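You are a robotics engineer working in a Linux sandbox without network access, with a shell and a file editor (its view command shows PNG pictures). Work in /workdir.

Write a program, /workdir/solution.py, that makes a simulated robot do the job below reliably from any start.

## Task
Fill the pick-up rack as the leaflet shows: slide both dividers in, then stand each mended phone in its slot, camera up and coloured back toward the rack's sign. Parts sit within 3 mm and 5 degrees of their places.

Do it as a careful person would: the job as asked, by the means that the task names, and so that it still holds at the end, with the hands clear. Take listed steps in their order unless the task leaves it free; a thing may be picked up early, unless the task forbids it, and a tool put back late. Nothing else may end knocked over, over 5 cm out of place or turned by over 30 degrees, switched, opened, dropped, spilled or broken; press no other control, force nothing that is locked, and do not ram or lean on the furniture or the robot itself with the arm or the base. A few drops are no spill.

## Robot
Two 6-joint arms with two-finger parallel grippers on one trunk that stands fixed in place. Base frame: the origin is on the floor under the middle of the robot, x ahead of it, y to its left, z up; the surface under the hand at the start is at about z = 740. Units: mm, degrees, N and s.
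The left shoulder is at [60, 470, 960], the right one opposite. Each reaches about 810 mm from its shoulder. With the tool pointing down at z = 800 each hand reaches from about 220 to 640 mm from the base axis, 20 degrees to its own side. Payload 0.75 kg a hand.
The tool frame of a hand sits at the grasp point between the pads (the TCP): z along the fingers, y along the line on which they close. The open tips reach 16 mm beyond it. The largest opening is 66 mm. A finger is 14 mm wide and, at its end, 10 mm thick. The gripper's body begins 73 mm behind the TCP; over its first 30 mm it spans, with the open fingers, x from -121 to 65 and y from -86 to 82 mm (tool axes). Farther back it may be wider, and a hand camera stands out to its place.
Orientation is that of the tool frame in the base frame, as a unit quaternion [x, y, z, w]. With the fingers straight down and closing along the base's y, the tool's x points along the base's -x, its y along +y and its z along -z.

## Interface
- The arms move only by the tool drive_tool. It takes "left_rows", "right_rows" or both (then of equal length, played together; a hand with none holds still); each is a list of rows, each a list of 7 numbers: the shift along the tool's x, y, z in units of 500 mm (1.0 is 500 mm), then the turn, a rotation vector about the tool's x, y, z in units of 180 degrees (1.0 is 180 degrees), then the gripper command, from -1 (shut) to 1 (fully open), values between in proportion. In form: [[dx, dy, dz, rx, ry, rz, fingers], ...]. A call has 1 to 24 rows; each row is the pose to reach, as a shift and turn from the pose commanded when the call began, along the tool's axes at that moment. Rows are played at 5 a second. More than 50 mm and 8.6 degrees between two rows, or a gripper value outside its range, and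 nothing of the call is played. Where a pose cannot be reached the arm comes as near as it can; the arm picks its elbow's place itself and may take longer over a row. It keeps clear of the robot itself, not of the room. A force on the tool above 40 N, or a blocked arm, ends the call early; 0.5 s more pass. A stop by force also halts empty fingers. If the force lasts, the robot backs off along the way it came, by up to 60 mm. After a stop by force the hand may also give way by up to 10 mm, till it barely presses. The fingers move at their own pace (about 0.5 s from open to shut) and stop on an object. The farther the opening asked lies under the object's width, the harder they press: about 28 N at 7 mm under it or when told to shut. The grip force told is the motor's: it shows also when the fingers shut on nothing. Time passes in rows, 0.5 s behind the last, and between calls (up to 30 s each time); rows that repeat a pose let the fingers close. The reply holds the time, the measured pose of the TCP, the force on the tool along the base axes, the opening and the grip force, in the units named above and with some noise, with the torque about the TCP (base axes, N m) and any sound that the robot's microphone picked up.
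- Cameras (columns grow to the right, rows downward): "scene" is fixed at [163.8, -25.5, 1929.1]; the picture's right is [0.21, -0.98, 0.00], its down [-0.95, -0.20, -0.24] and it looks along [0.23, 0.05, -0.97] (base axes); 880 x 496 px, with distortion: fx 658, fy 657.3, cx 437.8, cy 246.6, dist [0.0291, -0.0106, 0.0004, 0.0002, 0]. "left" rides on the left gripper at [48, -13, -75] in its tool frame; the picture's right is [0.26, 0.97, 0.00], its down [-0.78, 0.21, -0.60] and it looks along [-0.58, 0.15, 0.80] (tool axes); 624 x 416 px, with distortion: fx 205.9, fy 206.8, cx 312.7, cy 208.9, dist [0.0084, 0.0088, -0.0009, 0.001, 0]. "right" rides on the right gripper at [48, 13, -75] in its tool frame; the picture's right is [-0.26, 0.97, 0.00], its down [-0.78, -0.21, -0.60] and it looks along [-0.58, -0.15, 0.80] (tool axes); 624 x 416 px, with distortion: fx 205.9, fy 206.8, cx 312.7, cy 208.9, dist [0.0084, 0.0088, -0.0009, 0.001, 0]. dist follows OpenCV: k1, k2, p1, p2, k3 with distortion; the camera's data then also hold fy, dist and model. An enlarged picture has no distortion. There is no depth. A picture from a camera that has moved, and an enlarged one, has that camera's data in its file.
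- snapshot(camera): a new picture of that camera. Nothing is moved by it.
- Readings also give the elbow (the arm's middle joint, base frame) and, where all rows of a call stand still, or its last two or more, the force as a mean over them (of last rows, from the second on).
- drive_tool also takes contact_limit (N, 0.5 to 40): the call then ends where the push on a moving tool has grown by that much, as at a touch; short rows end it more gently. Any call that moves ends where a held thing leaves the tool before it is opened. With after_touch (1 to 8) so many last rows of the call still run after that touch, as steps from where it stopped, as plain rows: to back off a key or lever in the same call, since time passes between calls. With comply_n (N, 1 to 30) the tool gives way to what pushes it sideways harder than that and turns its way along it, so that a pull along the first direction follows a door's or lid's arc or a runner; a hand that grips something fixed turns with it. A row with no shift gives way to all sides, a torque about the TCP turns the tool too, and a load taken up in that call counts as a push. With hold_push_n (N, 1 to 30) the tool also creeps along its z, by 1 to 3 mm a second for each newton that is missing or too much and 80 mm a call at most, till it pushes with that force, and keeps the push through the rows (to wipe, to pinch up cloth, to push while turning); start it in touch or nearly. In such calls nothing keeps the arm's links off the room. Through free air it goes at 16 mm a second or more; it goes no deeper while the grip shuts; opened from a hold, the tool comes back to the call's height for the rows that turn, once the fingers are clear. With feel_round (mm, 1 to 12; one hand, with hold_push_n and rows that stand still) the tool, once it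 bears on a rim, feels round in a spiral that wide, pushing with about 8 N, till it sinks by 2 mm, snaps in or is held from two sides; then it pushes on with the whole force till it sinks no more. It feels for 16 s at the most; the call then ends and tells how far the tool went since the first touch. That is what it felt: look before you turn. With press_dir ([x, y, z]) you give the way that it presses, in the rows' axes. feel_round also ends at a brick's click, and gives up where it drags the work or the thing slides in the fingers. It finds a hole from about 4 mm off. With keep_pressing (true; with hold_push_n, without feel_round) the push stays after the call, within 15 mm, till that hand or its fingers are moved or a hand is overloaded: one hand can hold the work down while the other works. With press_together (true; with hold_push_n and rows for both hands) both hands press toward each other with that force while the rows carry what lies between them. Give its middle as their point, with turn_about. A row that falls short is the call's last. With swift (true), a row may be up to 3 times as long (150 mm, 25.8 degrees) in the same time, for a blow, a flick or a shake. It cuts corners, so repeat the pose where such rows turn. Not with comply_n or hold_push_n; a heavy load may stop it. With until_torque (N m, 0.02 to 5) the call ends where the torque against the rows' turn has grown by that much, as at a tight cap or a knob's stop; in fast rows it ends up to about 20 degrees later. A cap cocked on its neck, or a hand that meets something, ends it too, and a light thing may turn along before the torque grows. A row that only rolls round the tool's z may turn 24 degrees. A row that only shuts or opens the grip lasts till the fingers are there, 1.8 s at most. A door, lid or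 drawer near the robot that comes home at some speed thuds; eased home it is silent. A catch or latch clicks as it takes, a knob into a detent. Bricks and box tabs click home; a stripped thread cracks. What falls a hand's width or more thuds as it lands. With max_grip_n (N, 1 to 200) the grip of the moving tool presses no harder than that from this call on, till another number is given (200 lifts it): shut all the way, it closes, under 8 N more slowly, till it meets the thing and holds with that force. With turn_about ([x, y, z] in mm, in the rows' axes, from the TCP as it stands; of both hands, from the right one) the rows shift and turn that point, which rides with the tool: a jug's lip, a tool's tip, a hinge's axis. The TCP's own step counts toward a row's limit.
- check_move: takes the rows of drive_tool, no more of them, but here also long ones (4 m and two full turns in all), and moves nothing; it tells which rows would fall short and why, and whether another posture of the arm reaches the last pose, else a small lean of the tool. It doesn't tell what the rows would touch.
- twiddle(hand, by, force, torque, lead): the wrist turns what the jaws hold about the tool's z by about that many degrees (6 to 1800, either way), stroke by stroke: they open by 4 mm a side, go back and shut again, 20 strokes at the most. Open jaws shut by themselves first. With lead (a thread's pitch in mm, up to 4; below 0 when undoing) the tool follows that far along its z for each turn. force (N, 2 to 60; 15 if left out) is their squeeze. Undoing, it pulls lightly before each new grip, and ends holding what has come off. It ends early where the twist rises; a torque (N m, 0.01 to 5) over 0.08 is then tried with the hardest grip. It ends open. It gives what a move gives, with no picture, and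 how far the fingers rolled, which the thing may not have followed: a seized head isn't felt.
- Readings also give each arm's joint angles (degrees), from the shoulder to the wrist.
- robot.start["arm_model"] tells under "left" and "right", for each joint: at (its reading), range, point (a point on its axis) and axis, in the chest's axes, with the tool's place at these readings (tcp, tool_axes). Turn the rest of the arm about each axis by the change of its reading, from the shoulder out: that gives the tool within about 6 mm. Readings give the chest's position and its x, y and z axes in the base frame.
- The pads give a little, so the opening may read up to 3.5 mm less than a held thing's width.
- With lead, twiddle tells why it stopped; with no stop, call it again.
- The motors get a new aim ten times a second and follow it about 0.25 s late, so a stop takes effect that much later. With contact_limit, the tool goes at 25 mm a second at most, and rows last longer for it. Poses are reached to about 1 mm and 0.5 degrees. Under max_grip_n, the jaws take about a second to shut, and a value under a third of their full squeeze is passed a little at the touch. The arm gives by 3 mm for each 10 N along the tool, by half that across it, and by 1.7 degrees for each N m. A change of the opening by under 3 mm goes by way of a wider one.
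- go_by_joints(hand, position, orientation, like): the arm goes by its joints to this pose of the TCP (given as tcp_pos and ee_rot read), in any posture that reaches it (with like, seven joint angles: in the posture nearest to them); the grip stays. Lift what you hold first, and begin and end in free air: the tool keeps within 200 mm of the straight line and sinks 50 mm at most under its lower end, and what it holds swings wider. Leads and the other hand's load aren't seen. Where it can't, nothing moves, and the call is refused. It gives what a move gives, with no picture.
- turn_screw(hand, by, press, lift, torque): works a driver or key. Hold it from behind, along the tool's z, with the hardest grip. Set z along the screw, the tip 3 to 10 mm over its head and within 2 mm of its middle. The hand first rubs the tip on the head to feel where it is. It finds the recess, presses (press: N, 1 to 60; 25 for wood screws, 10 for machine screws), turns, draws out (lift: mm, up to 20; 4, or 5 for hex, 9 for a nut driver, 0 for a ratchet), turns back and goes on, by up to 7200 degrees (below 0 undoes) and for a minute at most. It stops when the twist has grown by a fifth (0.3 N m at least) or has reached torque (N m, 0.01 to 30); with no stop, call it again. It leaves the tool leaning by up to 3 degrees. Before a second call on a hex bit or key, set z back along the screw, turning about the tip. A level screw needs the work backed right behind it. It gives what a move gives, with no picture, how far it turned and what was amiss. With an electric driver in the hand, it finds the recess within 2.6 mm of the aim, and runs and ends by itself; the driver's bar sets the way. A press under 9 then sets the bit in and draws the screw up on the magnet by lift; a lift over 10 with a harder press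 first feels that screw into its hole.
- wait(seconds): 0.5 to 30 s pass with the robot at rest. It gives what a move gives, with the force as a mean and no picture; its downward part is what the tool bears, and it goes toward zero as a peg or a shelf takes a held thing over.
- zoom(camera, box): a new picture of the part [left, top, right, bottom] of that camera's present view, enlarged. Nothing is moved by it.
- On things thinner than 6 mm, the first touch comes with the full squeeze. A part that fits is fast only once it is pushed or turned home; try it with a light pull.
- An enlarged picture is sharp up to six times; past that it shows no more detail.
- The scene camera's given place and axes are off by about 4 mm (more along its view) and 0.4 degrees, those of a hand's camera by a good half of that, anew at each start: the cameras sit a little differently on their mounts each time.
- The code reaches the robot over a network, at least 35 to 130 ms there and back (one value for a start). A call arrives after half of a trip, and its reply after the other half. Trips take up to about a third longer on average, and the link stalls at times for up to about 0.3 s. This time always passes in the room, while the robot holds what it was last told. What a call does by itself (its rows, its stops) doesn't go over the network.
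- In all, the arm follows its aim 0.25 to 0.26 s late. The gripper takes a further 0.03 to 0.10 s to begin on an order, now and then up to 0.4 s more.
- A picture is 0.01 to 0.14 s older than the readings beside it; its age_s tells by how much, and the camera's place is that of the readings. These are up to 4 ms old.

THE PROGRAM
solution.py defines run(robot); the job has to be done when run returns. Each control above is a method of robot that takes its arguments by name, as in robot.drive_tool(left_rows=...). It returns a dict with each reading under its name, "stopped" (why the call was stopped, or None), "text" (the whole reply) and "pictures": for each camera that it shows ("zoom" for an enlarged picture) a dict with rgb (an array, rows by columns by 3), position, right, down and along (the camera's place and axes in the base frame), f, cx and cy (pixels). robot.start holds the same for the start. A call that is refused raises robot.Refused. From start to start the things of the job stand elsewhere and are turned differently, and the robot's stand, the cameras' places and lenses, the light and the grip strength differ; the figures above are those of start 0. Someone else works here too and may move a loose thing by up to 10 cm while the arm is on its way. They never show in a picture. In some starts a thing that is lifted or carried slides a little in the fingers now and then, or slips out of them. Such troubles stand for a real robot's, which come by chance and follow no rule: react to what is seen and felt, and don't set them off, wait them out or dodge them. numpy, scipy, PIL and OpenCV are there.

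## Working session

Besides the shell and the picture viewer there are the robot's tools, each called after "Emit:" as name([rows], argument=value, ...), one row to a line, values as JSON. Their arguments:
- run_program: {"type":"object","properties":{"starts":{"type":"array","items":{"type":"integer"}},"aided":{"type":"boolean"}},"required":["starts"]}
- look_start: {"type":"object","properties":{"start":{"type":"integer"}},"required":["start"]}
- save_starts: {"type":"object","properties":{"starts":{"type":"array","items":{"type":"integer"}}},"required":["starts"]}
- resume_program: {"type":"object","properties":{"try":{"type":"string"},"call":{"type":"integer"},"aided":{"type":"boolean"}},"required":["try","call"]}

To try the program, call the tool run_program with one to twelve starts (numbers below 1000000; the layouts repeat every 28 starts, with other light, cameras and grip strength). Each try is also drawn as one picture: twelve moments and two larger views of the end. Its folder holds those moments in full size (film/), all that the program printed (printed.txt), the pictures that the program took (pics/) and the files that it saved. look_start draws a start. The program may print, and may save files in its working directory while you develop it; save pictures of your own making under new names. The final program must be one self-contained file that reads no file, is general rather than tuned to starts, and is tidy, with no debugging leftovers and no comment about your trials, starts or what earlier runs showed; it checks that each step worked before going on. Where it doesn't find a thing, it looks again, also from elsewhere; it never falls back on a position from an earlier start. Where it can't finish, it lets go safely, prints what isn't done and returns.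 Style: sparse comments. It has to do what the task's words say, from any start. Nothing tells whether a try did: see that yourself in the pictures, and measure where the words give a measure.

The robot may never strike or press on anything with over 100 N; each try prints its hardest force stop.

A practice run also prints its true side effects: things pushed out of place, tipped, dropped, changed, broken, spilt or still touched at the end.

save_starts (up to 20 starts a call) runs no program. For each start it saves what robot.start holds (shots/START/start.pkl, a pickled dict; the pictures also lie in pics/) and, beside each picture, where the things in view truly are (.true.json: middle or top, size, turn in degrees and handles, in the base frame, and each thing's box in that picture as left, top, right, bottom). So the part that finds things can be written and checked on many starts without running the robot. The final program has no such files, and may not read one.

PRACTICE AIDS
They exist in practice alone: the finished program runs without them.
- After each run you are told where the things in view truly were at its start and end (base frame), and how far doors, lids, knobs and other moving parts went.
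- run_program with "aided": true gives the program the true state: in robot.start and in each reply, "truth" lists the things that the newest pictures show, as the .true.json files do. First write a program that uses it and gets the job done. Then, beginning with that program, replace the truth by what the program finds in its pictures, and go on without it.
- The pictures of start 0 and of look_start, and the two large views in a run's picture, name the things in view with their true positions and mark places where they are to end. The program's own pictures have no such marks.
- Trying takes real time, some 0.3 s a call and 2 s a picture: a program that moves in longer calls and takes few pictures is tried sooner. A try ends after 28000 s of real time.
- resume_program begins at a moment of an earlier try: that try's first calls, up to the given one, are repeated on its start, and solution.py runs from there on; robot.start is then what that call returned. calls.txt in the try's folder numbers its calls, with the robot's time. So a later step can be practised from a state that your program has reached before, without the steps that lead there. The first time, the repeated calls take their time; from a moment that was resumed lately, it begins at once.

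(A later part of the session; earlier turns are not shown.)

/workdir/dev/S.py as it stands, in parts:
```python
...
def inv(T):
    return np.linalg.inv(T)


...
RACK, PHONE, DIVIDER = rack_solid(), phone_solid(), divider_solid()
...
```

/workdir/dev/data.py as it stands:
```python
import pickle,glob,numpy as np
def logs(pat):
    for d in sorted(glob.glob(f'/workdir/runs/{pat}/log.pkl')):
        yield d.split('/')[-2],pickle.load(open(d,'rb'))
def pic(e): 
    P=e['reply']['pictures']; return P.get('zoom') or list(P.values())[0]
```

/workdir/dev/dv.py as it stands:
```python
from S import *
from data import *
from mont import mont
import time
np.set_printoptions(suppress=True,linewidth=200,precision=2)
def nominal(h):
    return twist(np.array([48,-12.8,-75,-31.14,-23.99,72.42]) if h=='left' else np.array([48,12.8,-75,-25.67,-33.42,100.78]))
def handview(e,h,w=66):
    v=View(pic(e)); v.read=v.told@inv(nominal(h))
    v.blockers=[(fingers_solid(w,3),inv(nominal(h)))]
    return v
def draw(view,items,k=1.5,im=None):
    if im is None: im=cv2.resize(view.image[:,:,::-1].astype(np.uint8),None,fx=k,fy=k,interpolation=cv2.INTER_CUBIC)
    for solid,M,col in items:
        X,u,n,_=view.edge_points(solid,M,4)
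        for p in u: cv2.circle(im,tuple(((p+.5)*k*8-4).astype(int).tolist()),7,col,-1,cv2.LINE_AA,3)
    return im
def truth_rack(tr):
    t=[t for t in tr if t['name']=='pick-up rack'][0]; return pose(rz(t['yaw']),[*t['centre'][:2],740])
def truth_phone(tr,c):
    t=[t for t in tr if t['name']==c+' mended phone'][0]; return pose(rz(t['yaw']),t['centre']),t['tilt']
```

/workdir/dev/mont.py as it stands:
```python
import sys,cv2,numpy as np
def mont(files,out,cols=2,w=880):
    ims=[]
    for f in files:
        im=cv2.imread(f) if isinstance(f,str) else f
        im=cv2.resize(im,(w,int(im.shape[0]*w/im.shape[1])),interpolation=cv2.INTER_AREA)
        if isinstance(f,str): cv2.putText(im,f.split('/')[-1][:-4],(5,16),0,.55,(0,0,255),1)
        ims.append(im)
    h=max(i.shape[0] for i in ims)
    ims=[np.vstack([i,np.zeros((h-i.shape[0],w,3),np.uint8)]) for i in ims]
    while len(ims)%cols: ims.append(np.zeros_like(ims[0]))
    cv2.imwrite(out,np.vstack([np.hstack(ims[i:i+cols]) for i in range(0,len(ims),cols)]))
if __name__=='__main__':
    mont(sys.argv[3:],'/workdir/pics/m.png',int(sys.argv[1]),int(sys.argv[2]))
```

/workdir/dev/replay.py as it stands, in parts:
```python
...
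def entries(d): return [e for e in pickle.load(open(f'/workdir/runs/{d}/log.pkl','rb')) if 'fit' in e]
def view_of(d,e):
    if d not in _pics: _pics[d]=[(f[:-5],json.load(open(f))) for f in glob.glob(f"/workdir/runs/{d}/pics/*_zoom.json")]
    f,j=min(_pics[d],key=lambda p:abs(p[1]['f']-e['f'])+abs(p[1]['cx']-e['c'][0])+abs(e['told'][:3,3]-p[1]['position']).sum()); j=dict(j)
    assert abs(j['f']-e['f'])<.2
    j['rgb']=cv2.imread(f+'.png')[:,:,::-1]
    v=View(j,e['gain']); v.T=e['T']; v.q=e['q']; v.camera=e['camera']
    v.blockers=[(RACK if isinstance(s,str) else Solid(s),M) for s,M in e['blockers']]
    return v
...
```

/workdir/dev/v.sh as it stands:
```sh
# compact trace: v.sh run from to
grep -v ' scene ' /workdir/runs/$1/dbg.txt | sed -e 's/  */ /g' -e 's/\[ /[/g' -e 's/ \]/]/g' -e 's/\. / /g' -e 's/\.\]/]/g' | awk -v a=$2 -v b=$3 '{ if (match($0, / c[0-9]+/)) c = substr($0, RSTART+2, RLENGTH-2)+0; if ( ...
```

```bash
cd /workdir/dev; tail -n 2 ../runs/015_start*/printed.txt; nproc; sh v.sh 015_start10 156 300 150 | grep -v '^ go' | sed -e 's/ at \[[^]]*\]//' | head -110
```

```text
==> ../runs/015_start1/printed.txt <==
Not in place: left divider, right divider, white phone, blue phone, orange phone, green phone, pink phone, black phone, red phone, yellow phone, purple phone.
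calls 253 real 432 sim 269.2

==> ../runs/015_start10/printed.txt <==
Not in place: green phone, pink phone, black phone, red phone, yellow phone, purple phone.
calls 464 real 765 sim 533.0

==> ../runs/015_start5/printed.txt <==
Not in place: left divider, white phone, blue phone, orange phone, green phone, pink phone, black phone, red phone, yellow phone, purple phone.
calls 365 real 566 sim 340.6
2
 grip c156 left 66.0 w 66.3 0.0
 f123 c159 left orange phone q 0.92 col 0.4 plain 0.98 end 3.81 d [-0.7 1.3 0.3 -0.3 1 0.1] err [1.6 2.6 -1.7] yaw -0.2 (tilt 1/0)
 line c160 left off [0 2.1 -2.2 0.4 1.2 0.7] F [-10 17.6 2.8] w 66.3
 f124 c161 left orange phone q 0.93 col 0.3 plain 0.95 end 3.84 d [0.4 -0 1.1 0.2 -0.1 0.2] err [1.6 2.2 -0.6] yaw -0.1 (tilt 0/0)
 line c162 left off [-2.1 0.4 0.8 0.4 -0 0.5] F [2.9 -5.8 5.5] w 66.3
 line c163 left off [-1.2 -1.4 0.5 0.2 0 -0.6] F [3.4 -5.2 4.7] w 66.3
 grip c164 left 0 w 58.3 27.0
 HOLD left wide tip [-0 -1.1 -9.6] dir [-0 0 -10] q [-58 57 55 -3 68 125]
 line c165 left off [2.4 2.9 -8.7 -0.9 0.4 -0.6] F [7.6 -11 -7.6] w 58.3
 f125 c166 left orange phone q 0.89 col 0.0 d [-0.1 0.4 0.5 0.2 0.3 -0.5] err [2.3 2.9 -0.3] yaw 0.7 (tilt 1/1)
 f126 c166 left orange phone q 0.89 col 0.0 d [-0.1 0.3 0.5 0.2 0.3 -0.5] err [2.3 2.9 -0.3] yaw 0.7 (tilt 1/1)
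 > hand_over 166 t 211.5 left
 f127 c168 left orange phone q 0.92 col 0.6 d [0.2 0.8 -0.1 -0.4 0.5 -0.9] err [2.1 3.5 -2.2] yaw -0.0 (tilt 57/57)
 f128 c168 left orange phone q 0.92 col 0.6 d [0.2 0.8 -0.1 -0.5 0.5 -0.9] err [2.2 3.5 -2.1] yaw -0.0 (tilt 57/57)
 grip c169 right 32.0 w 32.5 0.1
 f129 c171 right orange phone q 0.66 col 0.2 d [1.8 -4.8 -2.9 2.7 -0.3 0.3] err [4.1 6.9 -3.8] yaw 0.1 (tilt 58/57)
 f130 c171 right orange phone q 0.65 col 0.2 d [2.2 -5.1 -2.9 2.7 -0.3 0.8] err [3.9 7.1 -4.3] yaw 0.7 (tilt 58/57)
 line c172 right off [1.7 -0.5 0.1 -0.3 0.4 -0.1] F [-12.2 -10.2 2.9] w 32.5
 f131 c173 right orange phone q 0.80 col 1.1 d [2.5 -0.8 2.1 -1.9 0.1 0.1] err [1 7.2 -4.9] yaw 1.3 (tilt 57/57)
 line c174 right off [0.4 1.3 0.2 0.2 0.1 -0.2] F [-13.6 -11.3 3.3] w 32.5
 line c175 right off [-0.2 -1 0.6 0.2 0.1 0.2] F [-13.9 -11.9 3.7] w 32.5
 grip c176 right 0 w 8.2 27.2
 HOLD right flat final tip [-0.2 37.4 0] dir [0 -10 -0] q [40 42 79 83 50 -78]
 grip c177 left 66.0 w 65.8 0.0
 line c178 left off [1.9 -4.7 -3.8 0.4 0.5 -0.9] F [7.4 -13.2 -4.2] w 65.8
 f132 c179 right orange phone q 0.75 col 1.1 d [2.6 0.7 -1.1 -0.1 -0 2.6] err [0.4 5.9 -6.7] yaw 3.5 (tilt 57/57)
 f133 c179 right orange phone q 0.75 col 1.0 d [3.1 2.4 -0.7 -0.2 -0.1 2.9] err [-0.1 4.3 -6.3] yaw 3.7 (tilt 57/57)
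 > insert 179 t 230.4 orange phone
 f134 c184 right orange phone q 0.79 col 0.2 d [0.3 0.5 -1.2 -0.3 0.1 -0.1] err [-0.1 3.3 -6.9] yaw -0.3 (tilt 90/90)
 f135 c184 right orange phone q 0.82 col 0.2 d [0.6 1.3 -1 -0.4 0.1 -0] err [0.1 3 -6.1] yaw -0.3 (tilt 89/90)
 f136 c185 right rack q 0.74 d [0.9 0.6 -0.1 0.2 0.2 -0] err [1.2 0.5 -0.5] yaw 0.1 (tilt 0/0)
 line c186 right off [-0.6 -1.7 3.8 -0 -0.4 -0.3] F [31.6 6.6 3.1] w 8.1 foot [-1.3 1.6 53.1]
 line c187 right off [-1.9 -1.8 -1.5 0.3 0 -0.2] F [30.4 7 2.2] w 8.1 foot [-1.8 2.3 58.6]
 line c188 right off [-1 0.3 1.9 -0 -0.1 0.1] F [-27.6 -5.5 -7.7] w 8.1 foot [-1.3 -0.3 66.1]
 line c189 right off [-0.1 -0.4 2.5 -0.1 -0.2 0.1] F [4.3 0.8 4] w 8.1 foot [-0.5 0.3 54.5]
 line c190 right off [0.3 -0.8 -3.5 0.1 -0.1 -0.1] F [28.8 7.1 3.1] w 8.1 foot [0.2 0.9 43.5]
 line c191 right off [0.4 -0.4 -4 0.1 0.2 -0.2] F [28.9 7.7 0.6] w 8.1 foot [0.7 0.6 34]
 line c192 right off [-0.9 0.5 0.6 0.1 0.2 -0.2] F [4.5 0.9 5.4] w 8.1 foot [-0.6 -0.3 4.4]
 > seat 192 t 254.3 orange phone
 f137 c193 right orange phone q 0.78 col 0.5 d [0.3 0.5 -0.7 -0.8 -0.1 0.1] err [0.6 3 -7] yaw 0.1 (tilt 90/90)
 f138 c193 right orange phone q 0.78 col 0.5 d [0.5 1.6 -0.5 -0.7 -0.1 0.1] err [0.7 2.7 -6] yaw 0.0 (tilt 90/90)
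 f139 c194 right rack q 0.77 d [-0.1 -0.3 0.7 -0.3 0 0.1] err [1.1 0.5 0.3] yaw 0.2 (tilt 0/0)
 line c195 right off [-2.6 -1.4 0.4 0.3 -0.6 -0.1] F [-20.5 -4.5 -3.7] w 8.1 foot [-3.8 2 4.6]
 line c196 right off [0.2 -1.3 -0.1 0.3 0.2 -0.2] F [-19.8 -3.8 -2.1] w 8.1 foot [0.6 1.9 5.1]
 line c197 right off [-0.5 0 -1.6 -0.1 -0 0.1] F [0.4 -0.1 -10] w 8.1 foot [-0.5 -0.4 17.6]
 line c198 right off [-1.9 -1.5 0.5 0.4 -0.3 -0] F [4.2 1.2 5.7] w 8.1 foot [-2.5 2.3 4.5]
 line c199 right off [-1 -1.4 -0.7 0.2 -0.2 -0.1] F [-24.5 -5.1 -5.1] w 8.1 foot [-1.5 1.7 5.7]
 line c200 right off [0.1 -0.4 -4.5 -0.2 -0.1 -0.2] F [2.9 0.7 -8.8] w 8.1 foot [-0.1 -0.1 20.5]
 line c201 right off [-1.3 -0.8 0.4 0.3 -0.4 -0] F [4.7 0.5 5.1] w 8.1 foot [-2 1.5 4.6]
 line c202 right off [2.3 -1.3 -1 0.2 0.3 -0.1] F [-24 -4 -4.3] w 8.1 foot [2.8 1.7 6]
 line c203 right off [0.1 0.7 1.8 -0.1 -0 -0.1] F [-0.1 0.6 1.9] w 8.1 foot [0.1 -0.9 -3.8]
 f140 c204 right orange phone q 0.78 col 0.5 d [0.3 0.5 -0.6 -0.9 -0.2 0] err [0.5 2 -6.9] yaw 0.3 (tilt 89/90)
 f141 c204 right orange phone q 0.77 col 0.5 d [0.6 2.1 -0.4 -0.8 -0.2 0] err [0.6 1.7 -5.3] yaw 0.2 (tilt 89/90)
 f142 c205 right rack q 0.77 d [0.3 0.2 -0.2 0.1 0 0] err [1.4 0.5 0] yaw 0.2 (tilt 0/0)
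 MOVED c206 orange mended phone [587.0, -356.0, 849.0] -24.0 -> [585.0, -355.0, 846.0] -24.0 tilt 90
 grip c206 right 26.0 w 25.8 0.1
 line c207 right off [0.2 -0.4 -6.2 0.4 0.5 0.2] F [-1.1 -0.3 -8.8] w 25.8
 f143 c208 right rack q 0.78 d [0.2 0.4 1.1 -0 -0.2 -0.2] err [1.7 0.9 1.2] yaw 0.1 (tilt 0/0)
 f144 c209 right orange phone q 0.69 col 0.4 d [-1.9 -0 0.3 0.4 -0.3 0.1] err [0.8 1.8 1.1] yaw -0.2 (tilt 90/90)
 CHECK orange phone [-2 -1.1 -0] 2.3 mm 0.5 deg TRUE [-1.1 -1.2 -0.5] tilt 90
 > straighten 209 t 265.0 orange phone
 grip c209 right 26.0 w 25.8 0.1
 line c211 right off [0.3 -0.6 1.8 -0.2 0 0.1] F [-12.8 -4 -1.8] w 25.8
 f145 c212 right rack q 0.78 d [0.1 0.2 0.5 0.1 -0.1 -0] err [1.6 0.9 1.7] yaw 0.1 (tilt 0/0)
 line c213 right off [-1.9 -2.8 -2.2 0.6 -0.3 0.1] F [29.3 7.1 1.8] w 25.8
 line c214 right off [-0.2 -0.2 -0 -0 0.3 -0.4] F [4.9 1.5 6.2] w 25.8
 line c215 right off [-0.6 0.3 -0.4 0 0 -0.1] F [3.5 1.6 5.4] w 25.8
 grip c216 right 0 w 7.6 27.3
 HOLD right flat final tip [-0.5 38.4 0] dir [0 -10 -0] q [13 40 60 -2 80 -146]
 line c217 right off [0.5 -0.4 -1.2 -0.1 -0.1 0.2] F [-0.6 -0.1 -10.5] w 7.6 foot [-1.2 -0.9 5.2]
 > seat 217 t 272.2 orange phone
 f146 c218 right orange phone q 0.71 col 0.5 d [0.3 -1.1 0.1 -0.5 -0.2 0.2] err [0.7 1 -2] yaw -0.8 (tilt 90/90)
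 f147 c218 right orange phone q 0.79 col 0.5 d [-0.2 -4.9 -0.4 -0.7 -0.2 0.3] err [0.4 1.7 -5.8] yaw -0.7 (tilt 89/90)
 f148 c219 right rack q 0.77 d [-1 -0.3 -0.9 0.3 0.3 0.2] err [0.7 0.7 0.8] yaw 0.2 (tilt 0/0)
 line c220 right off [0.1 -1.2 -0.9 0.1 -0 -0.1] F [-24.2 -4.9 -2.6] w 7.6 foot [-0 1.4 -1.1]
 f149 c221 right orange phone q 0.80 col 0.5 d [-0.1 -0.4 -0.4 0.3 0.1 -0.1] err [-0.1 3.2 -4.7] yaw -0.6 (tilt 90/91)
 f150 c221 right orange phone q 0.80 col 0.5 d [-0.2 -1.3 -0.6 0.3 0.1 -0] err [-0.2 3.5 -5.7] yaw -0.6 (tilt 90/91)
 f151 c222 right rack q 0.78 d [-0.7 -0.6 -0.6 -0.3 0.2 -0] err [0.1 0.7 0.3] yaw 0.2 (tilt 0/0)
 line c223 right off [1 -0.1 0.2 -0 0.1 0.2] F [-23.6 -6.7 -4.1] w 7.6 foot [1.3 0.1 4.8]
 line c224 right off [-2.3 0.4 0.5 -0.4 -0.2 0] F [28.9 6.9 -0.3] w 7.6 foot [-2.8 -1.2 4.5]
 line c225 right off [-0.6 0.2 -0.1 0.2 0 0] F [-1.1 0.1 -10.5] w 7.6 foot [-0.6 0.1 16.1]
 line c226 right off [-1 0.9 -0.4 0 -0 0] F [3.7 0.9 4.5] w 7.6 foot [-1 -0.9 5.4]
 line c227 right off [-0.7 1.1 -0.3 -0 0.1 0] F [4.3 0.4 4] w 7.6 foot [-0.4 -1.1 -1.7]
 f152 c228 right orange phone q 0.82 col 0.5 d [0.1 -0.4 0.1 -0.1 -0.2 0.1] err [-0.1 1.5 -5] yaw -0.1 (tilt 89/90)
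 f153 c228 right orange phone q 0.82 col 0.5 d [-0.1 -1.9 -0.2 -0.2 -0.1 0.1] err [-0.2 1.8 -6.5] yaw -0.1 (tilt 89/90)
 f154 c229 right rack q 0.77 d [1.2 0.1 0.1 -0.1 -0.2 0.1] err [1.1 0.4 0.4] yaw 0.2 (tilt 0/0)
 line c230 right off [-1.5 -0 -0.2 -0.1 -0.3 -0.1] F [-25.3 -5 -4.6] w 7.6 foot [-2.1 -0.3 5.2]
 line c231 right off [-1 -0.4 0.6 -0.1 -0.3 -0.1] F [-22.8 -4.4 -2.7] w 7.6 foot [-1.5 0.1 4.4]
 line c232 right off [-0.9 -0.8 1.1 0.1 -0.2 -0.1] F [0 0.6 -9.8] w 7.6 foot [-1.2 1 14.9]
 line c233 right off [-0.7 -0.6 1.1 -0.1 -0.2 -0.1] F [1.6 0.5 3.6] w 7.6 foot [-1.1 0.4 3.9]
 line c234 right off [-0.2 -1 0.9 -0.1 -0.3 -0.1] F [4.4 0.5 4.7] w 7.6 foot [-0.8 0.7 -2.9]
 f155 c235 right orange phone q 0.79 col 0.5 d [-0.1 -0.4 -0.4 0.4 -0.1 -0.1] err [0.6 3.3 -4.7] yaw -0.6 (tilt 90/90)
 f156 c235 right orange phone q 0.80 col 0.5 d [-0.3 -1.2 -0.6 0.4 -0.1 -0] err [0.5 3.5 -5.5] yaw -0.6 (tilt 90/90)
 f157 c236 right rack q 0.77 d [0.1 0.2 -0.2 0 -0 -0] err [1.2 0.6 0.2] yaw 0.2 (tilt 0/0)
 grip c237 right 26.0 w 26.0 0.1
 line c238 right off [-0.3 -0.4 -3.7 0.2 0.3 -0.1] F [-1.4 0.4 -8.4] w 26.0
 f158 c239 right rack q 0.76 d [0.2 0.6 1.3 -0 -0.2 -0.2] err [1.5 1.2 1.5] yaw 0.1 (tilt 0/0)
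 f159 c240 right orange phone q 0.76 col 0.4 d [-0.3 -0.3 1.4 0.2 0.3 0] err [0.9 1.6 1.3] yaw 0.3 (tilt 90/90)
 CHECK orange phone [-1 -0.2 -0.3] 1.1 mm 0.3 deg TRUE [-0.6 0.2 -0.5] tilt 90
 > pick 240 t 285.3 blue phone
 grip c242 left 66.0 w 65.8 0.0
 f160 c244 left blue phone q 0.93 col 0.5 plain 0.98 end 3.10 d [0.9 -0 -0.4 -0.9 0.3 -0.2] err [0.9 2.6 -2.4] yaw 0.4 (tilt 1/0)
 line c245 left off [1.6 -5.4 -0.8 0.1 -0.1 1.3] F [2.2 -1.8 5.2] w 65.8
 f161 c246 left blue phone q 0.91 col 0.6 plain 0.93 end 3.13 d [-0.2 0.5 0.9 0.2 -0.1 -0] err [0.4 2.5 -1.5] yaw 0.4 (tilt 1/0)
 line c247 left off [-1.1 -1.6 -0.6 0.3 -0.2 0] F [-26.1 14 3] w 65.8
 line c248 left off [-3.5 -2 -7.1 0.4 -0.4 -0.3] F [30.5 -16.8 -5.7] w 65.8
 line c249 left off [-1.4 0.5 -2.4 -0.1 -0.2 -0.1] F [24.2 -13 -5.5] w 65.8
 line c250 left off [-1.2 -0.1 1.4 -0.1 -0.2 -0] F [-21 12.2 4.3] w 65.8
 line c251 left off [-1.5 -2 0.2 0.2 0 -0.2] F [-28.7 15.1 3.8] w 65.8
 grip c252 left 0 w 58.5 27.1
```

```bash
cd /workdir/runs/015_start10; python3 ../../dev/mont.py 2 800 f141_*.jpg f147_*.jpg f130_*.jpg f131_*.jpg; cd /workdir/dev; sh v.sh 015_start10 240 470 150 | grep -E 'HOLD|CHECK|MOVED|> |Try|STOP|TEXT' | head -60
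```

```text
 CHECK orange phone [-1 -0.2 -0.3] 1.1 mm 0.3 deg TRUE [-0.6 0.2 -0.5] tilt 90
 > pick 240 t 285.3 blue phone
 HOLD left wide tip [-0 -2.7 -7] dir [-0 -1.7 -9.8] q [-28 63 43 -1 64 -14]
 > hand_over 254 t 306.3 left
 HOLD right flat final tip [-0 38.9 0] dir [0 -10 -0] q [52 43 51 12 60 -118]
 > insert 268 t 327.7 blue phone
 > seat 278 t 345.4 blue phone
 MOVED c282 orange mended phone [587.0, -355.0, 847.0] -23.0 -> [584.0, -352.0, 846.0] -23.0 tilt 90
 MOVED c284 pick-up rack [494.0, -357.0, 788.0] -24.0 -> [490.0, -356.0, 788.0] -23.0 tilt 0
 CHECK blue phone [1.4 0.5 -0.2] 1.5 mm 0.6 deg TRUE [1.2 0.7 -0.5] tilt 90
 > pick 307 t 365.5 white phone
 HOLD left wide tip [0 15 -6.3] dir [0 1.7 -9.8] q [-54 26 118 30 31 -103]
 > hand_over 317 t 380.2 left
 HOLD right flat final tip [0.9 37.9 0] dir [0 -10 -0] q [36 52 62 77 69 135]
 > insert 331 t 399.7 white phone
 > seat 340 t 415.3 white phone
 MOVED c346 white mended phone [427.0, -286.0, 852.0] -23.0 -> [429.0, -288.0, 847.0] -23.0 tilt 90
 CHECK white phone [1.1 0.4 -0.1] 1.2 mm 0.4 deg TRUE [0.3 -0.3 -0.5] tilt 90
 > pick 349 t 419.6 black phone
Trying again: no way to take the black phone to its place.
 > recover 352 t 427.9
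 > pick 371 t 432.8 black phone
Trying again: no way to take the black phone to its place.
 > recover 371 t 432.8
 > pick 386 t 432.8 black phone
Trying again: no way to take the black phone to its place.
 > recover 388 t 469.5
 > pick 407 t 474.5 black phone
Trying again: no way to take the black phone to its place.
 > recover 407 t 474.5
 > pick 425 t 474.5 black phone
Trying again: no way to take the black phone to its place.
 > recover 425 t 474.5
 > pick 443 t 474.5 black phone
Trying again: no way to take the black phone to its place.
 > recover 445 t 528.0
 > pick 464 t 533.0 black phone
```

View /workdir/pics/m.png

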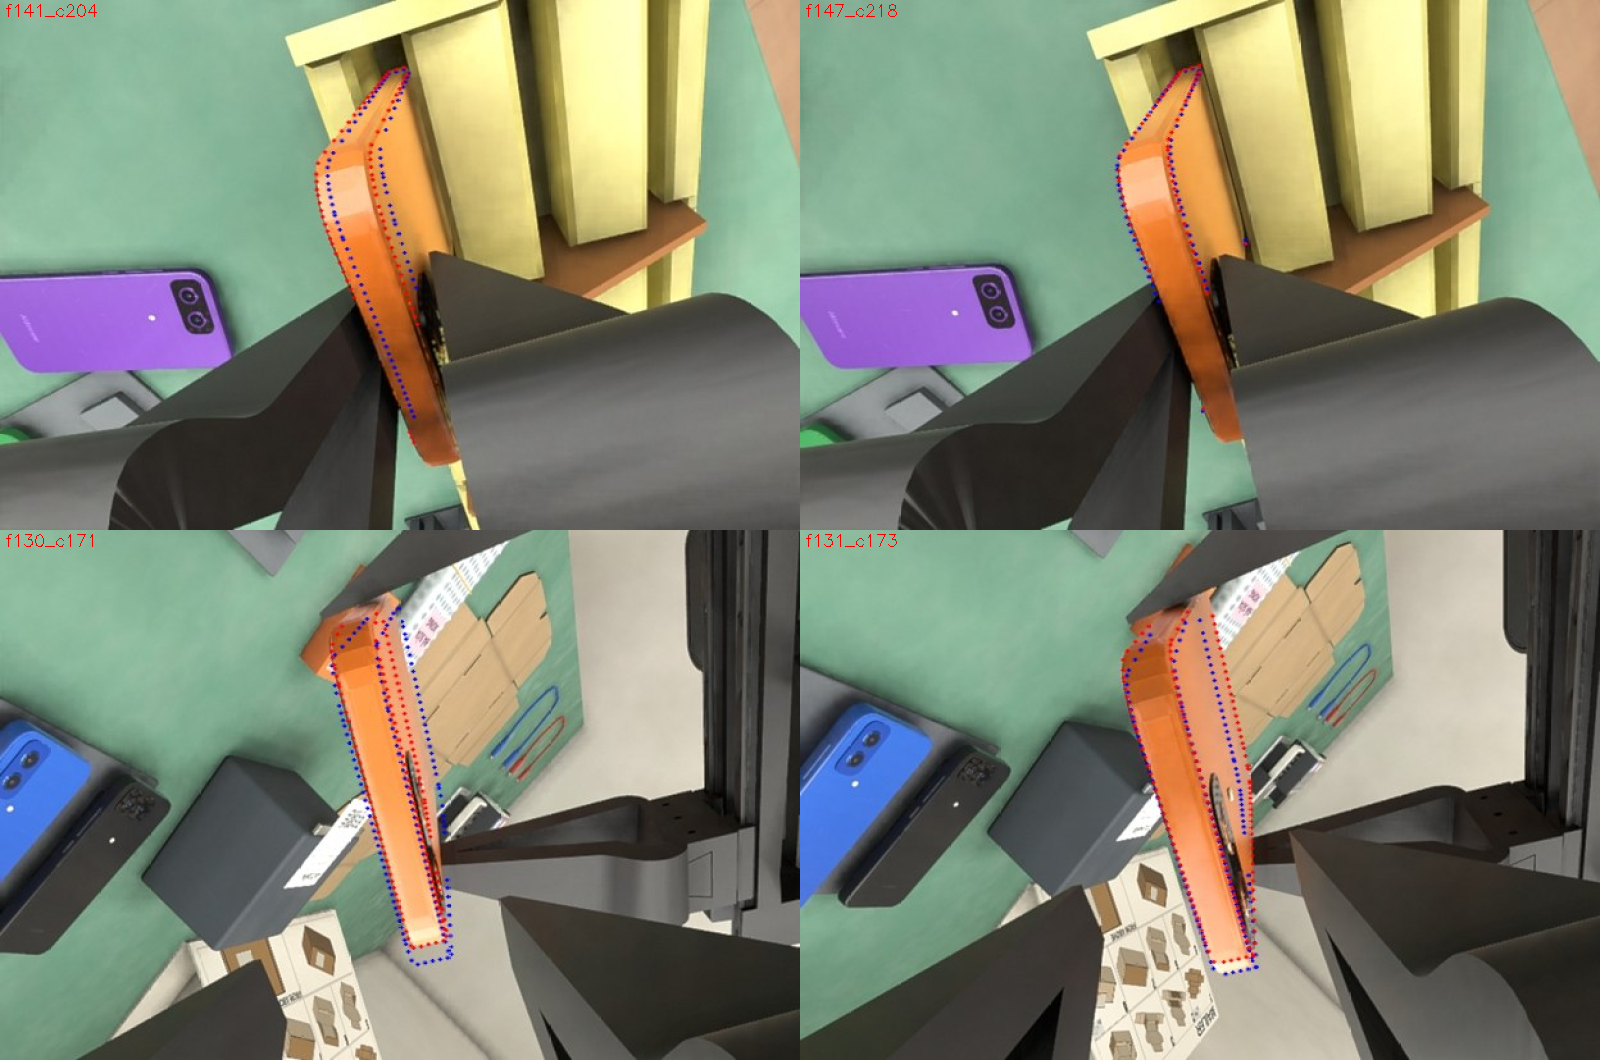

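```bash
cd /workdir/dev; cat replay.py; cat t17.py; cat fake.py; ls ../runs | tail -12; grep -h -E ' right [a-z]+ phone .*tilt (8|9)./9' ../runs/015_start10/dbg.txt | sed -e 's/  */ /g' | awk '{print $1,$2,$4,$7, $0}' | sed -e 's/ f[0-9]* c.*err/ err/' | tail -n 32
```

```text
from dv import *
import json,glob,pickle
_pics={}
def entries(d): return [e for e in pickle.load(open(f'/workdir/runs/{d}/log.pkl','rb')) if 'fit' in e]
def view_of(d,e):
    if d not in _pics: _pics[d]=[(f[:-5],json.load(open(f))) for f in glob.glob(f"/workdir/runs/{d}/pics/*_zoom.json")]
    f,j=min(_pics[d],key=lambda p:abs(p[1]['f']-e['f'])+abs(p[1]['cx']-e['c'][0])+abs(e['told'][:3,3]-p[1]['position']).sum()); j=dict(j)
    assert abs(j['f']-e['f'])<.2
    j['rgb']=cv2.imread(f+'.png')[:,:,::-1]
    v=View(j,e['gain']); v.T=e['T']; v.q=e['q']; v.camera=e['camera']
    v.blockers=[(RACK if isinstance(s,str) else Solid(s),M) for s,M in e['blockers']]
    return v
def solid_of(e): return {'R':RACK,'P':PHONE,'D':DIVIDER}[e['kind']] if isinstance(e['kind'],str) else Solid(e['kind'])
def refit(v,e): return fit_rack(v,*e['args']) if solid_of(e) is RACK else fit_outline(v,solid_of(e),*e['args'])
if __name__=='__main__':
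    import sys
    d=sys.argv[1]; ims=[]
    for e in entries(d):
        if str(e['n']) in sys.argv[2:]:
            v=view_of(d,e); f=refit(v,e); s=solid_of(e)
            print(e['n'],'old %.2f new %.2f'%(e['fit'][1],f.quality),'col %.1f'%unlike(tone(v.colour_of(s,f.M)),tone(e['args'][-1])) if s is not RACK else '',untwist(inv(e['args'][0])@f.M),'sd',np.sqrt(np.diag(inv(f.information+1e-4*np.eye(6)))))
            im=draw(v,[(s,e['args'][0],(255,0,0)),(s,f.M,(0,0,255))],1); cv2.putText(im,str(e['n']),(5,20),0,.7,(0,0,255),2); ims.append(im)
    mont(ims,'/workdir/pics/m.png',3,600)
from fake import *
import sys,builtins
S.print=lambda *a,**k:None
for n in map(int,sys.argv[1:]):
    j,r=make(n); t0=time.time(); out=[]
    for a in j.arms: j.park(a,860)
    ho=j.hand_over; cnt=[0]
    def h(*a): cnt[0]+=1; return ho(*a)
    j.hand_over=h
    for t in [t for g in [j.bench.dividers]+j.bench.rows for t in sorted(g,key=j.reach,reverse=True)]:
        if t.pose is None: out.append('?'); continue
        cnt[0]=0
        try: j.place(t); out.append(str(cnt[0])+'E'*(j.right.grasp.width>20))
        except Trouble as e:
            import traceback; fr=traceback.extract_tb(e.__traceback__)
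            out.append('[%s: %s @%s]'%(t.name,e,'>'.join(f.name for f in fr[1:] if f.name not in('h',))))
            for a in j.arms: a.load=None; a.q=a.aim=a.joints(PARK[a.side]); r.T[a.side]=PARK[a.side]; r.state[a.side+'_tcp_pos']=PARK[a.side][:3,3]; r.state[a.side+'_ee_rot']=Rotation.from_matrix(PARK[a.side][:3,:3]).as_quat()
            t.expect(j.rack.pose@t.place); t.seat=t.place
    print(n,' '.join(out),'rows',r.rows,'calls',r.calls,'cpu',round(time.time()-t0),flush=True)
"""Kinematic stand-in: perfect arms, perfect looks."""
from dv import *
import S, json, glob, pickle
def truth(s):
    T={}
    for f in sorted(glob.glob(f'/workdir/shots/{s}/pics/*.true.json')):
        for t in json.load(open(f))['things']: T[t['name'],tuple(t.get('centre',()))]=t
    return list(T.values())
class Fake:
    class Refused(Exception): pass
    def __init__(s,n):
        s.start=pickle.load(open(f'/workdir/shots/{n}/start.pkl','rb')); s.state={k:v for k,v in s.start.items() if k!='pictures'}; s.state['stopped']=None; s.rows=0; s.calls=0
        s.T={h:pose(Rotation.from_quat(s.start[h+'_ee_rot']).as_matrix(),s.start[h+'_tcp_pos']) for h in SIDES}
    def drive_tool(s,**k):
        for h in SIDES:
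            rows=k.get(h+'_rows')
            if rows:
                R=np.array(rows)[:,:6]*([500]*3+[180]*3); P=[np.eye(4)]+[twist(r) for r in R]
                assert len(rows)<=24
                for a,b in zip(P,P[1:]):
                    d=apart(a,b); assert d[0]<50 and d[1]<8.6,d
                s.T[h]=s.T[h]@P[-1]; s.rows+=len(rows); s.calls+=1
                s.state[h+'_tcp_pos']=s.T[h][:3,3]; s.state[h+'_ee_rot']=Rotation.from_matrix(s.T[h][:3,:3]).as_quat()
                s.state[h+'_joint angles']=np.insert(inverse(h,s.T[h])*MIRROR[h],2,0)
                s.state[h+'_gripper_width']=max((rows[-1][6]+1)*33,s.held.get(h,0) if rows[-1][6]<-0.9 else 0)
        return s.state
    held={}
def make(n,rng=None):
    r=Fake(n); j=Job(r); b=j.bench; tr=truth(n)
    for a in j.arms: a.lag[:]=0; a.learn_lag=lambda *x:None
    b.rack.expect(truth_rack(tr))
    for t in b.phones:
        try: P,tilt=truth_phone(tr,t.colour)
        except IndexError: continue
        if tilt>1:
            e=[x for x in tr if x['name']==t.colour+' mended phone'][0]; dz=e['foot_top_z'][1]-e['foot_top_z'][0]-8
            P=P@pose(rx(tilt) if abs(dz-125*np.sin(np.radians(tilt)))<abs(dz-59*np.sin(np.radians(tilt))) else ry(tilt))
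        t.expect(P)
    D=[pose(rz(t['yaw']),[*t['centre'][:2],744]) for t in tr if t['name']=='rack divider']
    for t,T,x in zip(b.dividers,D,(-GROOVE_X,GROOVE_X)): t.expect(T); t.place=shift(x,0,GROOVE_FLOOR)
    v=View(r.start['pictures']['scene']); v.image*=TopView(v).white_balance(); top=TopView(v)
    keep=[t.pose for t in b.things]; b.survey_table(top)
    j.look=lambda *a,**k:None; j.inspect_load=lambda *a,**k:None; j.go_beside=lambda t:None; b.note=lambda *a:None; j.view_divider=lambda t:None; j.check=lambda t:None
    co=j.close_on
    def close_on(arm,thing,grasp,look): r.held[arm.side]=grasp.width; co(arm,thing,grasp,look)
    j.close_on=close_on
    return j,r
008_start11
009_start11
010_start11
010_start2
011_start11
012_start11
013_start11
014_start1
014_start5
015_start1
015_start10
015_start5
f141 c204 orange 0.77  err [ 0.6 1.7 -5.3] yaw 0.2 (tilt 89/90)
f144 c209 orange 0.69  err [0.8 1.8 1.1] yaw -0.2 (tilt 90/90)
f146 c218 orange 0.71  err [ 0.7 1. -2. ] yaw -0.8 (tilt 90/90)
f147 c218 orange 0.79  err [ 0.4 1.7 -5.8] yaw -0.7 (tilt 89/90)
f149 c221 orange 0.80  err [-0.1 3.2 -4.7] yaw -0.6 (tilt 90/91)
f150 c221 orange 0.80  err [-0.2 3.5 -5.7] yaw -0.6 (tilt 90/91)
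f152 c228 orange 0.82  err [-0.1 1.5 -5. ] yaw -0.1 (tilt 89/90)
f153 c228 orange 0.82  err [-0.2 1.8 -6.5] yaw -0.1 (tilt 89/90)
f155 c235 orange 0.79  err [ 0.6 3.3 -4.7] yaw -0.6 (tilt 90/90)
f156 c235 orange 0.80  err [ 0.5 3.5 -5.5] yaw -0.6 (tilt 90/90)
f159 c240 orange 0.76  err [0.9 1.6 1.3] yaw 0.3 (tilt 90/90)
f171 c272 blue 0.79  err [ 1.5 2.8 -3.1] yaw 0.4 (tilt 89/90)
f172 c272 blue 0.78  err [ 1.7 2.1 -4.8] yaw 0.3 (tilt 89/90)
f174 c279 blue 0.49  err [ 1.8 1.8 -2. ] yaw -0.2 (tilt 90/90)
f175 c279 blue 0.54  err [ 1.9 1.6 -3.3] yaw -0.0 (tilt 90/90)
f176 c280 blue 0.25  err [-38.4 20.1 28.3] yaw -3.4 (tilt 89/90)
f177 c280 blue 0.09  err [-36. 18.7 22.8] yaw -1.7 (tilt 89/90)
f178 c280 blue 0.09  err [-28.4 14.6 3.9] yaw -0.6 (tilt 89/90)
f179 c280 blue 0.53  err [-4.3 3.6 -4.2] yaw -0.5 (tilt 89/90)
f180 c280 blue 0.57  err [ 1.7 1.2 -3. ] yaw -0.4 (tilt 90/90)
f181 c280 blue 0.71  err [ 7.2 -1.5 -2.2] yaw 0.1 (tilt 89/90)
f182 c280 blue 0.82  err [ 9.7 -2.8 -1.8] yaw 0.4 (tilt 89/90)
f183 c280 blue 0.48  err [20.1 -7.3 10.3] yaw 0.9 (tilt 89/90)
f184 c280 blue 0.27  err [26.4 -9.8 19.6] yaw 1.9 (tilt 89/90)
f186 c291 blue 0.66  err [ 8.8 -1.9 -4.3] yaw 0.8 (tilt 90/90)
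f187 c291 blue 0.74  err [ 1.8 1.2 -3.9] yaw -0.1 (tilt 90/90)
f189 c296 blue 0.79  err [ 1.1 1. -3.7] yaw 0.2 (tilt 90/90)
f190 c296 blue 0.80  err [ 1. 1.4 -3.5] yaw 0.1 (tilt 90/90)
f192 c300 blue 0.73  err [ 2. 1.6 -3.3] yaw 0.8 (tilt 90/90)
f193 c300 blue 0.75  err [ 1.7 2. -3.4] yaw 0.7 (tilt 90/90)
f196 c307 blue 0.75  err [ 0.7 1.2 -0.9] yaw 0.1 (tilt 90/90)
f217 c349 white 0.68  err [ 1.5 2.2 -0.1] yaw -0.1 (tilt 90/90)
```

```bash
cd /workdir/runs/015_start10; python3 ../../dev/mont.py 3 600 f172_*.jpg f175_*.jpg f182_*.jpg f187_*.jpg f190_*.jpg f211_*.jpg; cd /workdir/dev; sh v.sh 015_start10 317 349 150 | grep -E ' f[0-9]' | sed -e 's/ col [^ ]*//'
```

```text
 f199 c317 left white phone q 0.93 d [0 0.4 0.3 -0.4 -0.8 -0.4] err [1.2 2.9 -1.7] yaw -0.3 (tilt 9/10)
 f200 c317 left white phone q 0.93 d [0 0.6 0.2 -0.4 -0.8 -0.4] err [1.4 2.9 -1.8] yaw -0.3 (tilt 9/10)
 f201 c319 left white phone q 0.71 d [-0.1 0.4 0.3 -0.3 -0.8 -0.3] err [1.5 2.9 -1.2] yaw 0.4 (tilt 28/28)
 f202 c319 left white phone q 0.72 d [-0.1 0.7 0.2 -0.4 -0.7 -0.3] err [1.6 2.6 -1.2] yaw 0.5 (tilt 28/28)
 f203 c323 right white phone q 0.86 d [2.7 0.4 0.6 -0.6 0.9 0.9] err [-1.9 2.6 -2.5] yaw 1.7 (tilt 28/29)
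 f204 c325 right white phone q 0.79 d [0 0.9 -0.3 -0.1 0.1 -0.1] err [-1.5 1.7 -2.5] yaw 1.6 (tilt 28/29)
 f205 c331 right white phone q 0.74 d [-0.2 -0.2 -0.3 0 -0.2 -1.1] err [0.4 1.9 -2.7] yaw 0.3 (tilt 28/28)
 f206 c331 right white phone q 0.83 d [0.1 -4.6 0.3 0.7 -0.2 -1.6] err [-1.5 5.8 -3.7] yaw -0.2 (tilt 29/28)
 f207 c335 right white phone q 0.90 d [0.2 0.1 -0.5 0.1 -0.2 -0] err [1.2 0.9 -6.9] yaw -0.2 (tilt 90/89)
 f208 c335 right white phone q 0.90 d [0.2 0.1 -0.5 0.1 -0.2 -0] err [1.2 0.9 -6.8] yaw -0.2 (tilt 90/89)
 f209 c336 right rack q 0.80 d [-0.4 -0.9 0.4 -0.1 -0.1 0.1] err [-0.4 0.7 -0.1] yaw -0.2 (tilt 0/0)
 f210 c341 right white phone q 0.86 d [0.2 0.1 -0.4 0.1 -0.1 -0] err [0.9 1.3 -6.5] yaw -0.2 (tilt 90/89)
 f211 c341 right white phone q 0.86 d [0.2 0.1 -0.4 0.1 -0.1 -0] err [0.9 1.3 -6.5] yaw -0.2 (tilt 90/89)
 f212 c342 right rack q 0.79 d [-0.2 1 0.8 0.3 0 0] err [-0.2 1.5 0.7] yaw -0.2 (tilt 0/0)
 f213 c344 right white phone q 0.86 d [0.2 0 -0.4 0.1 -0.1 0] err [2 1.6 -6.3] yaw -0.1 (tilt 90/89)
 f214 c344 right white phone q 0.85 d [0.2 0 -0.4 0.1 -0.1 0] err [2 1.6 -6.3] yaw -0.1 (tilt 90/89)
 f215 c345 right rack q 0.81 d [0.5 0.5 0.8 0.1 -0.1 -0] err [0.3 1.7 1.5] yaw -0.2 (tilt 0/0)
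 f216 c348 right rack q 0.83 d [-0.2 -0.2 -1.3 -0.1 0.2 -0] err [0.2 1.5 0.2] yaw -0.2 (tilt 0/0)
 f217 c349 right white phone q 0.68 d [1.4 -0.1 -0.4 0.4 0.1 -0.2] err [1.5 2.2 -0.1] yaw -0.1 (tilt 90/90)
```

View /workdir/pics/m.png

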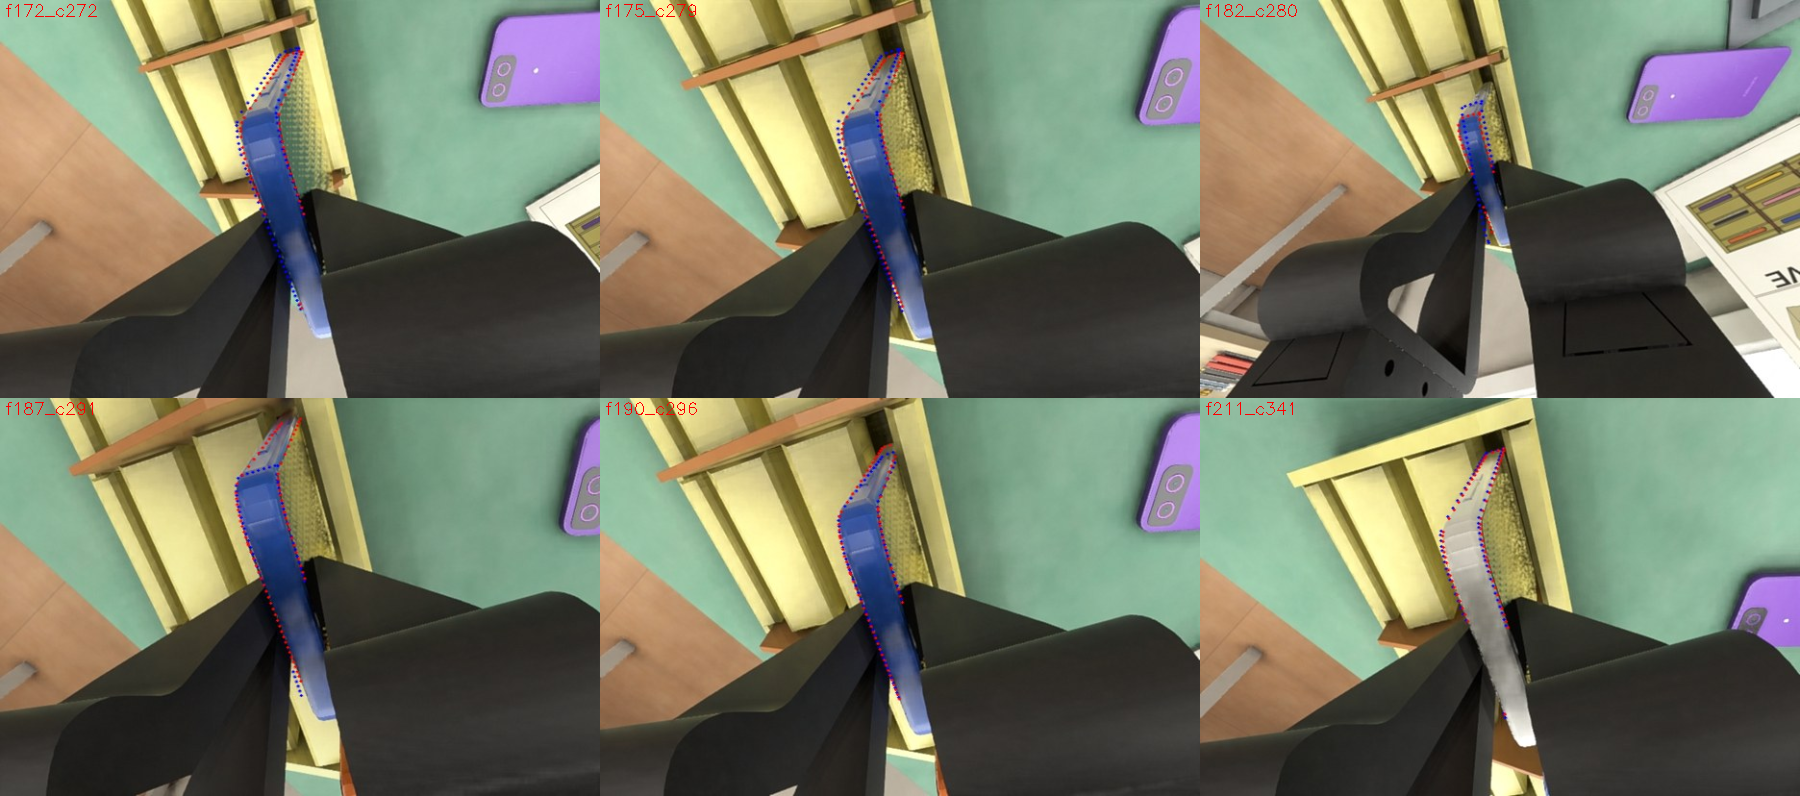

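```bash
cd /workdir/dev; cat dv.py; cat > t30.py <<'E'
from replay import *
import S,sys
d='015_start10'; ims=[]
for e in entries(d):
    if e['n'] in (175,211,141):
        v=view_of(d,e); M=e['fit'][0]; print(v.size,v.f,len(v.blockers), [ (len(s.corners)) for s,_ in v.blockers], inv(v.blockers[0][1])[:3,3])
        ims.append(draw(v,[(PHONE,M,(0,0,255))],1))
        v.blockers=[]
        ims.append(draw(v,[(PHONE,M,(0,0,255))],1))
mont([i[:, 200:520] for i in ims],'/workdir/pics/m.png',6,320)
E
python3 t30.py
```

```text
from S import *
from data import *
from mont import mont
import time
np.set_printoptions(suppress=True,linewidth=200,precision=2)
def nominal(h):
    return twist(np.array([48,-12.8,-75,-31.14,-23.99,72.42]) if h=='left' else np.array([48,12.8,-75,-25.67,-33.42,100.78]))
def handview(e,h,w=66):
    v=View(pic(e)); v.read=v.told@inv(nominal(h))
    v.blockers=[(fingers_solid(w,3),inv(nominal(h)))]
    return v
def draw(view,items,k=1.5,im=None):
    if im is None: im=cv2.resize(view.image[:,:,::-1].astype(np.uint8),None,fx=k,fy=k,interpolation=cv2.INTER_CUBIC)
    for solid,M,col in items:
        X,u,n,_=view.edge_points(solid,M,4)
        for p in u: cv2.circle(im,tuple(((p+.5)*k*8-4).astype(int).tolist()),7,col,-1,cv2.LINE_AA,3)
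    return im
def truth_rack(tr):
    t=[t for t in tr if t['name']=='pick-up rack'][0]; return pose(rz(t['yaw']),[*t['centre'][:2],740])
def truth_phone(tr,c):
    t=[t for t in tr if t['name']==c+' mended phone'][0]; return pose(rz(t['yaw']),t['centre']),t['tilt']
[624 414] 374.5 5 [2, 13, 17, 1, 1] [ 46.36  15.54 -73.74]
[624 414] 379.5 6 [2, 13, 17, 1, 1, 1] [ 46.36  15.54 -73.74]
[624 414] 381.4 6 [2, 13, 17, 1, 1, 1] [ 46.36  15.54 -73.74]
```

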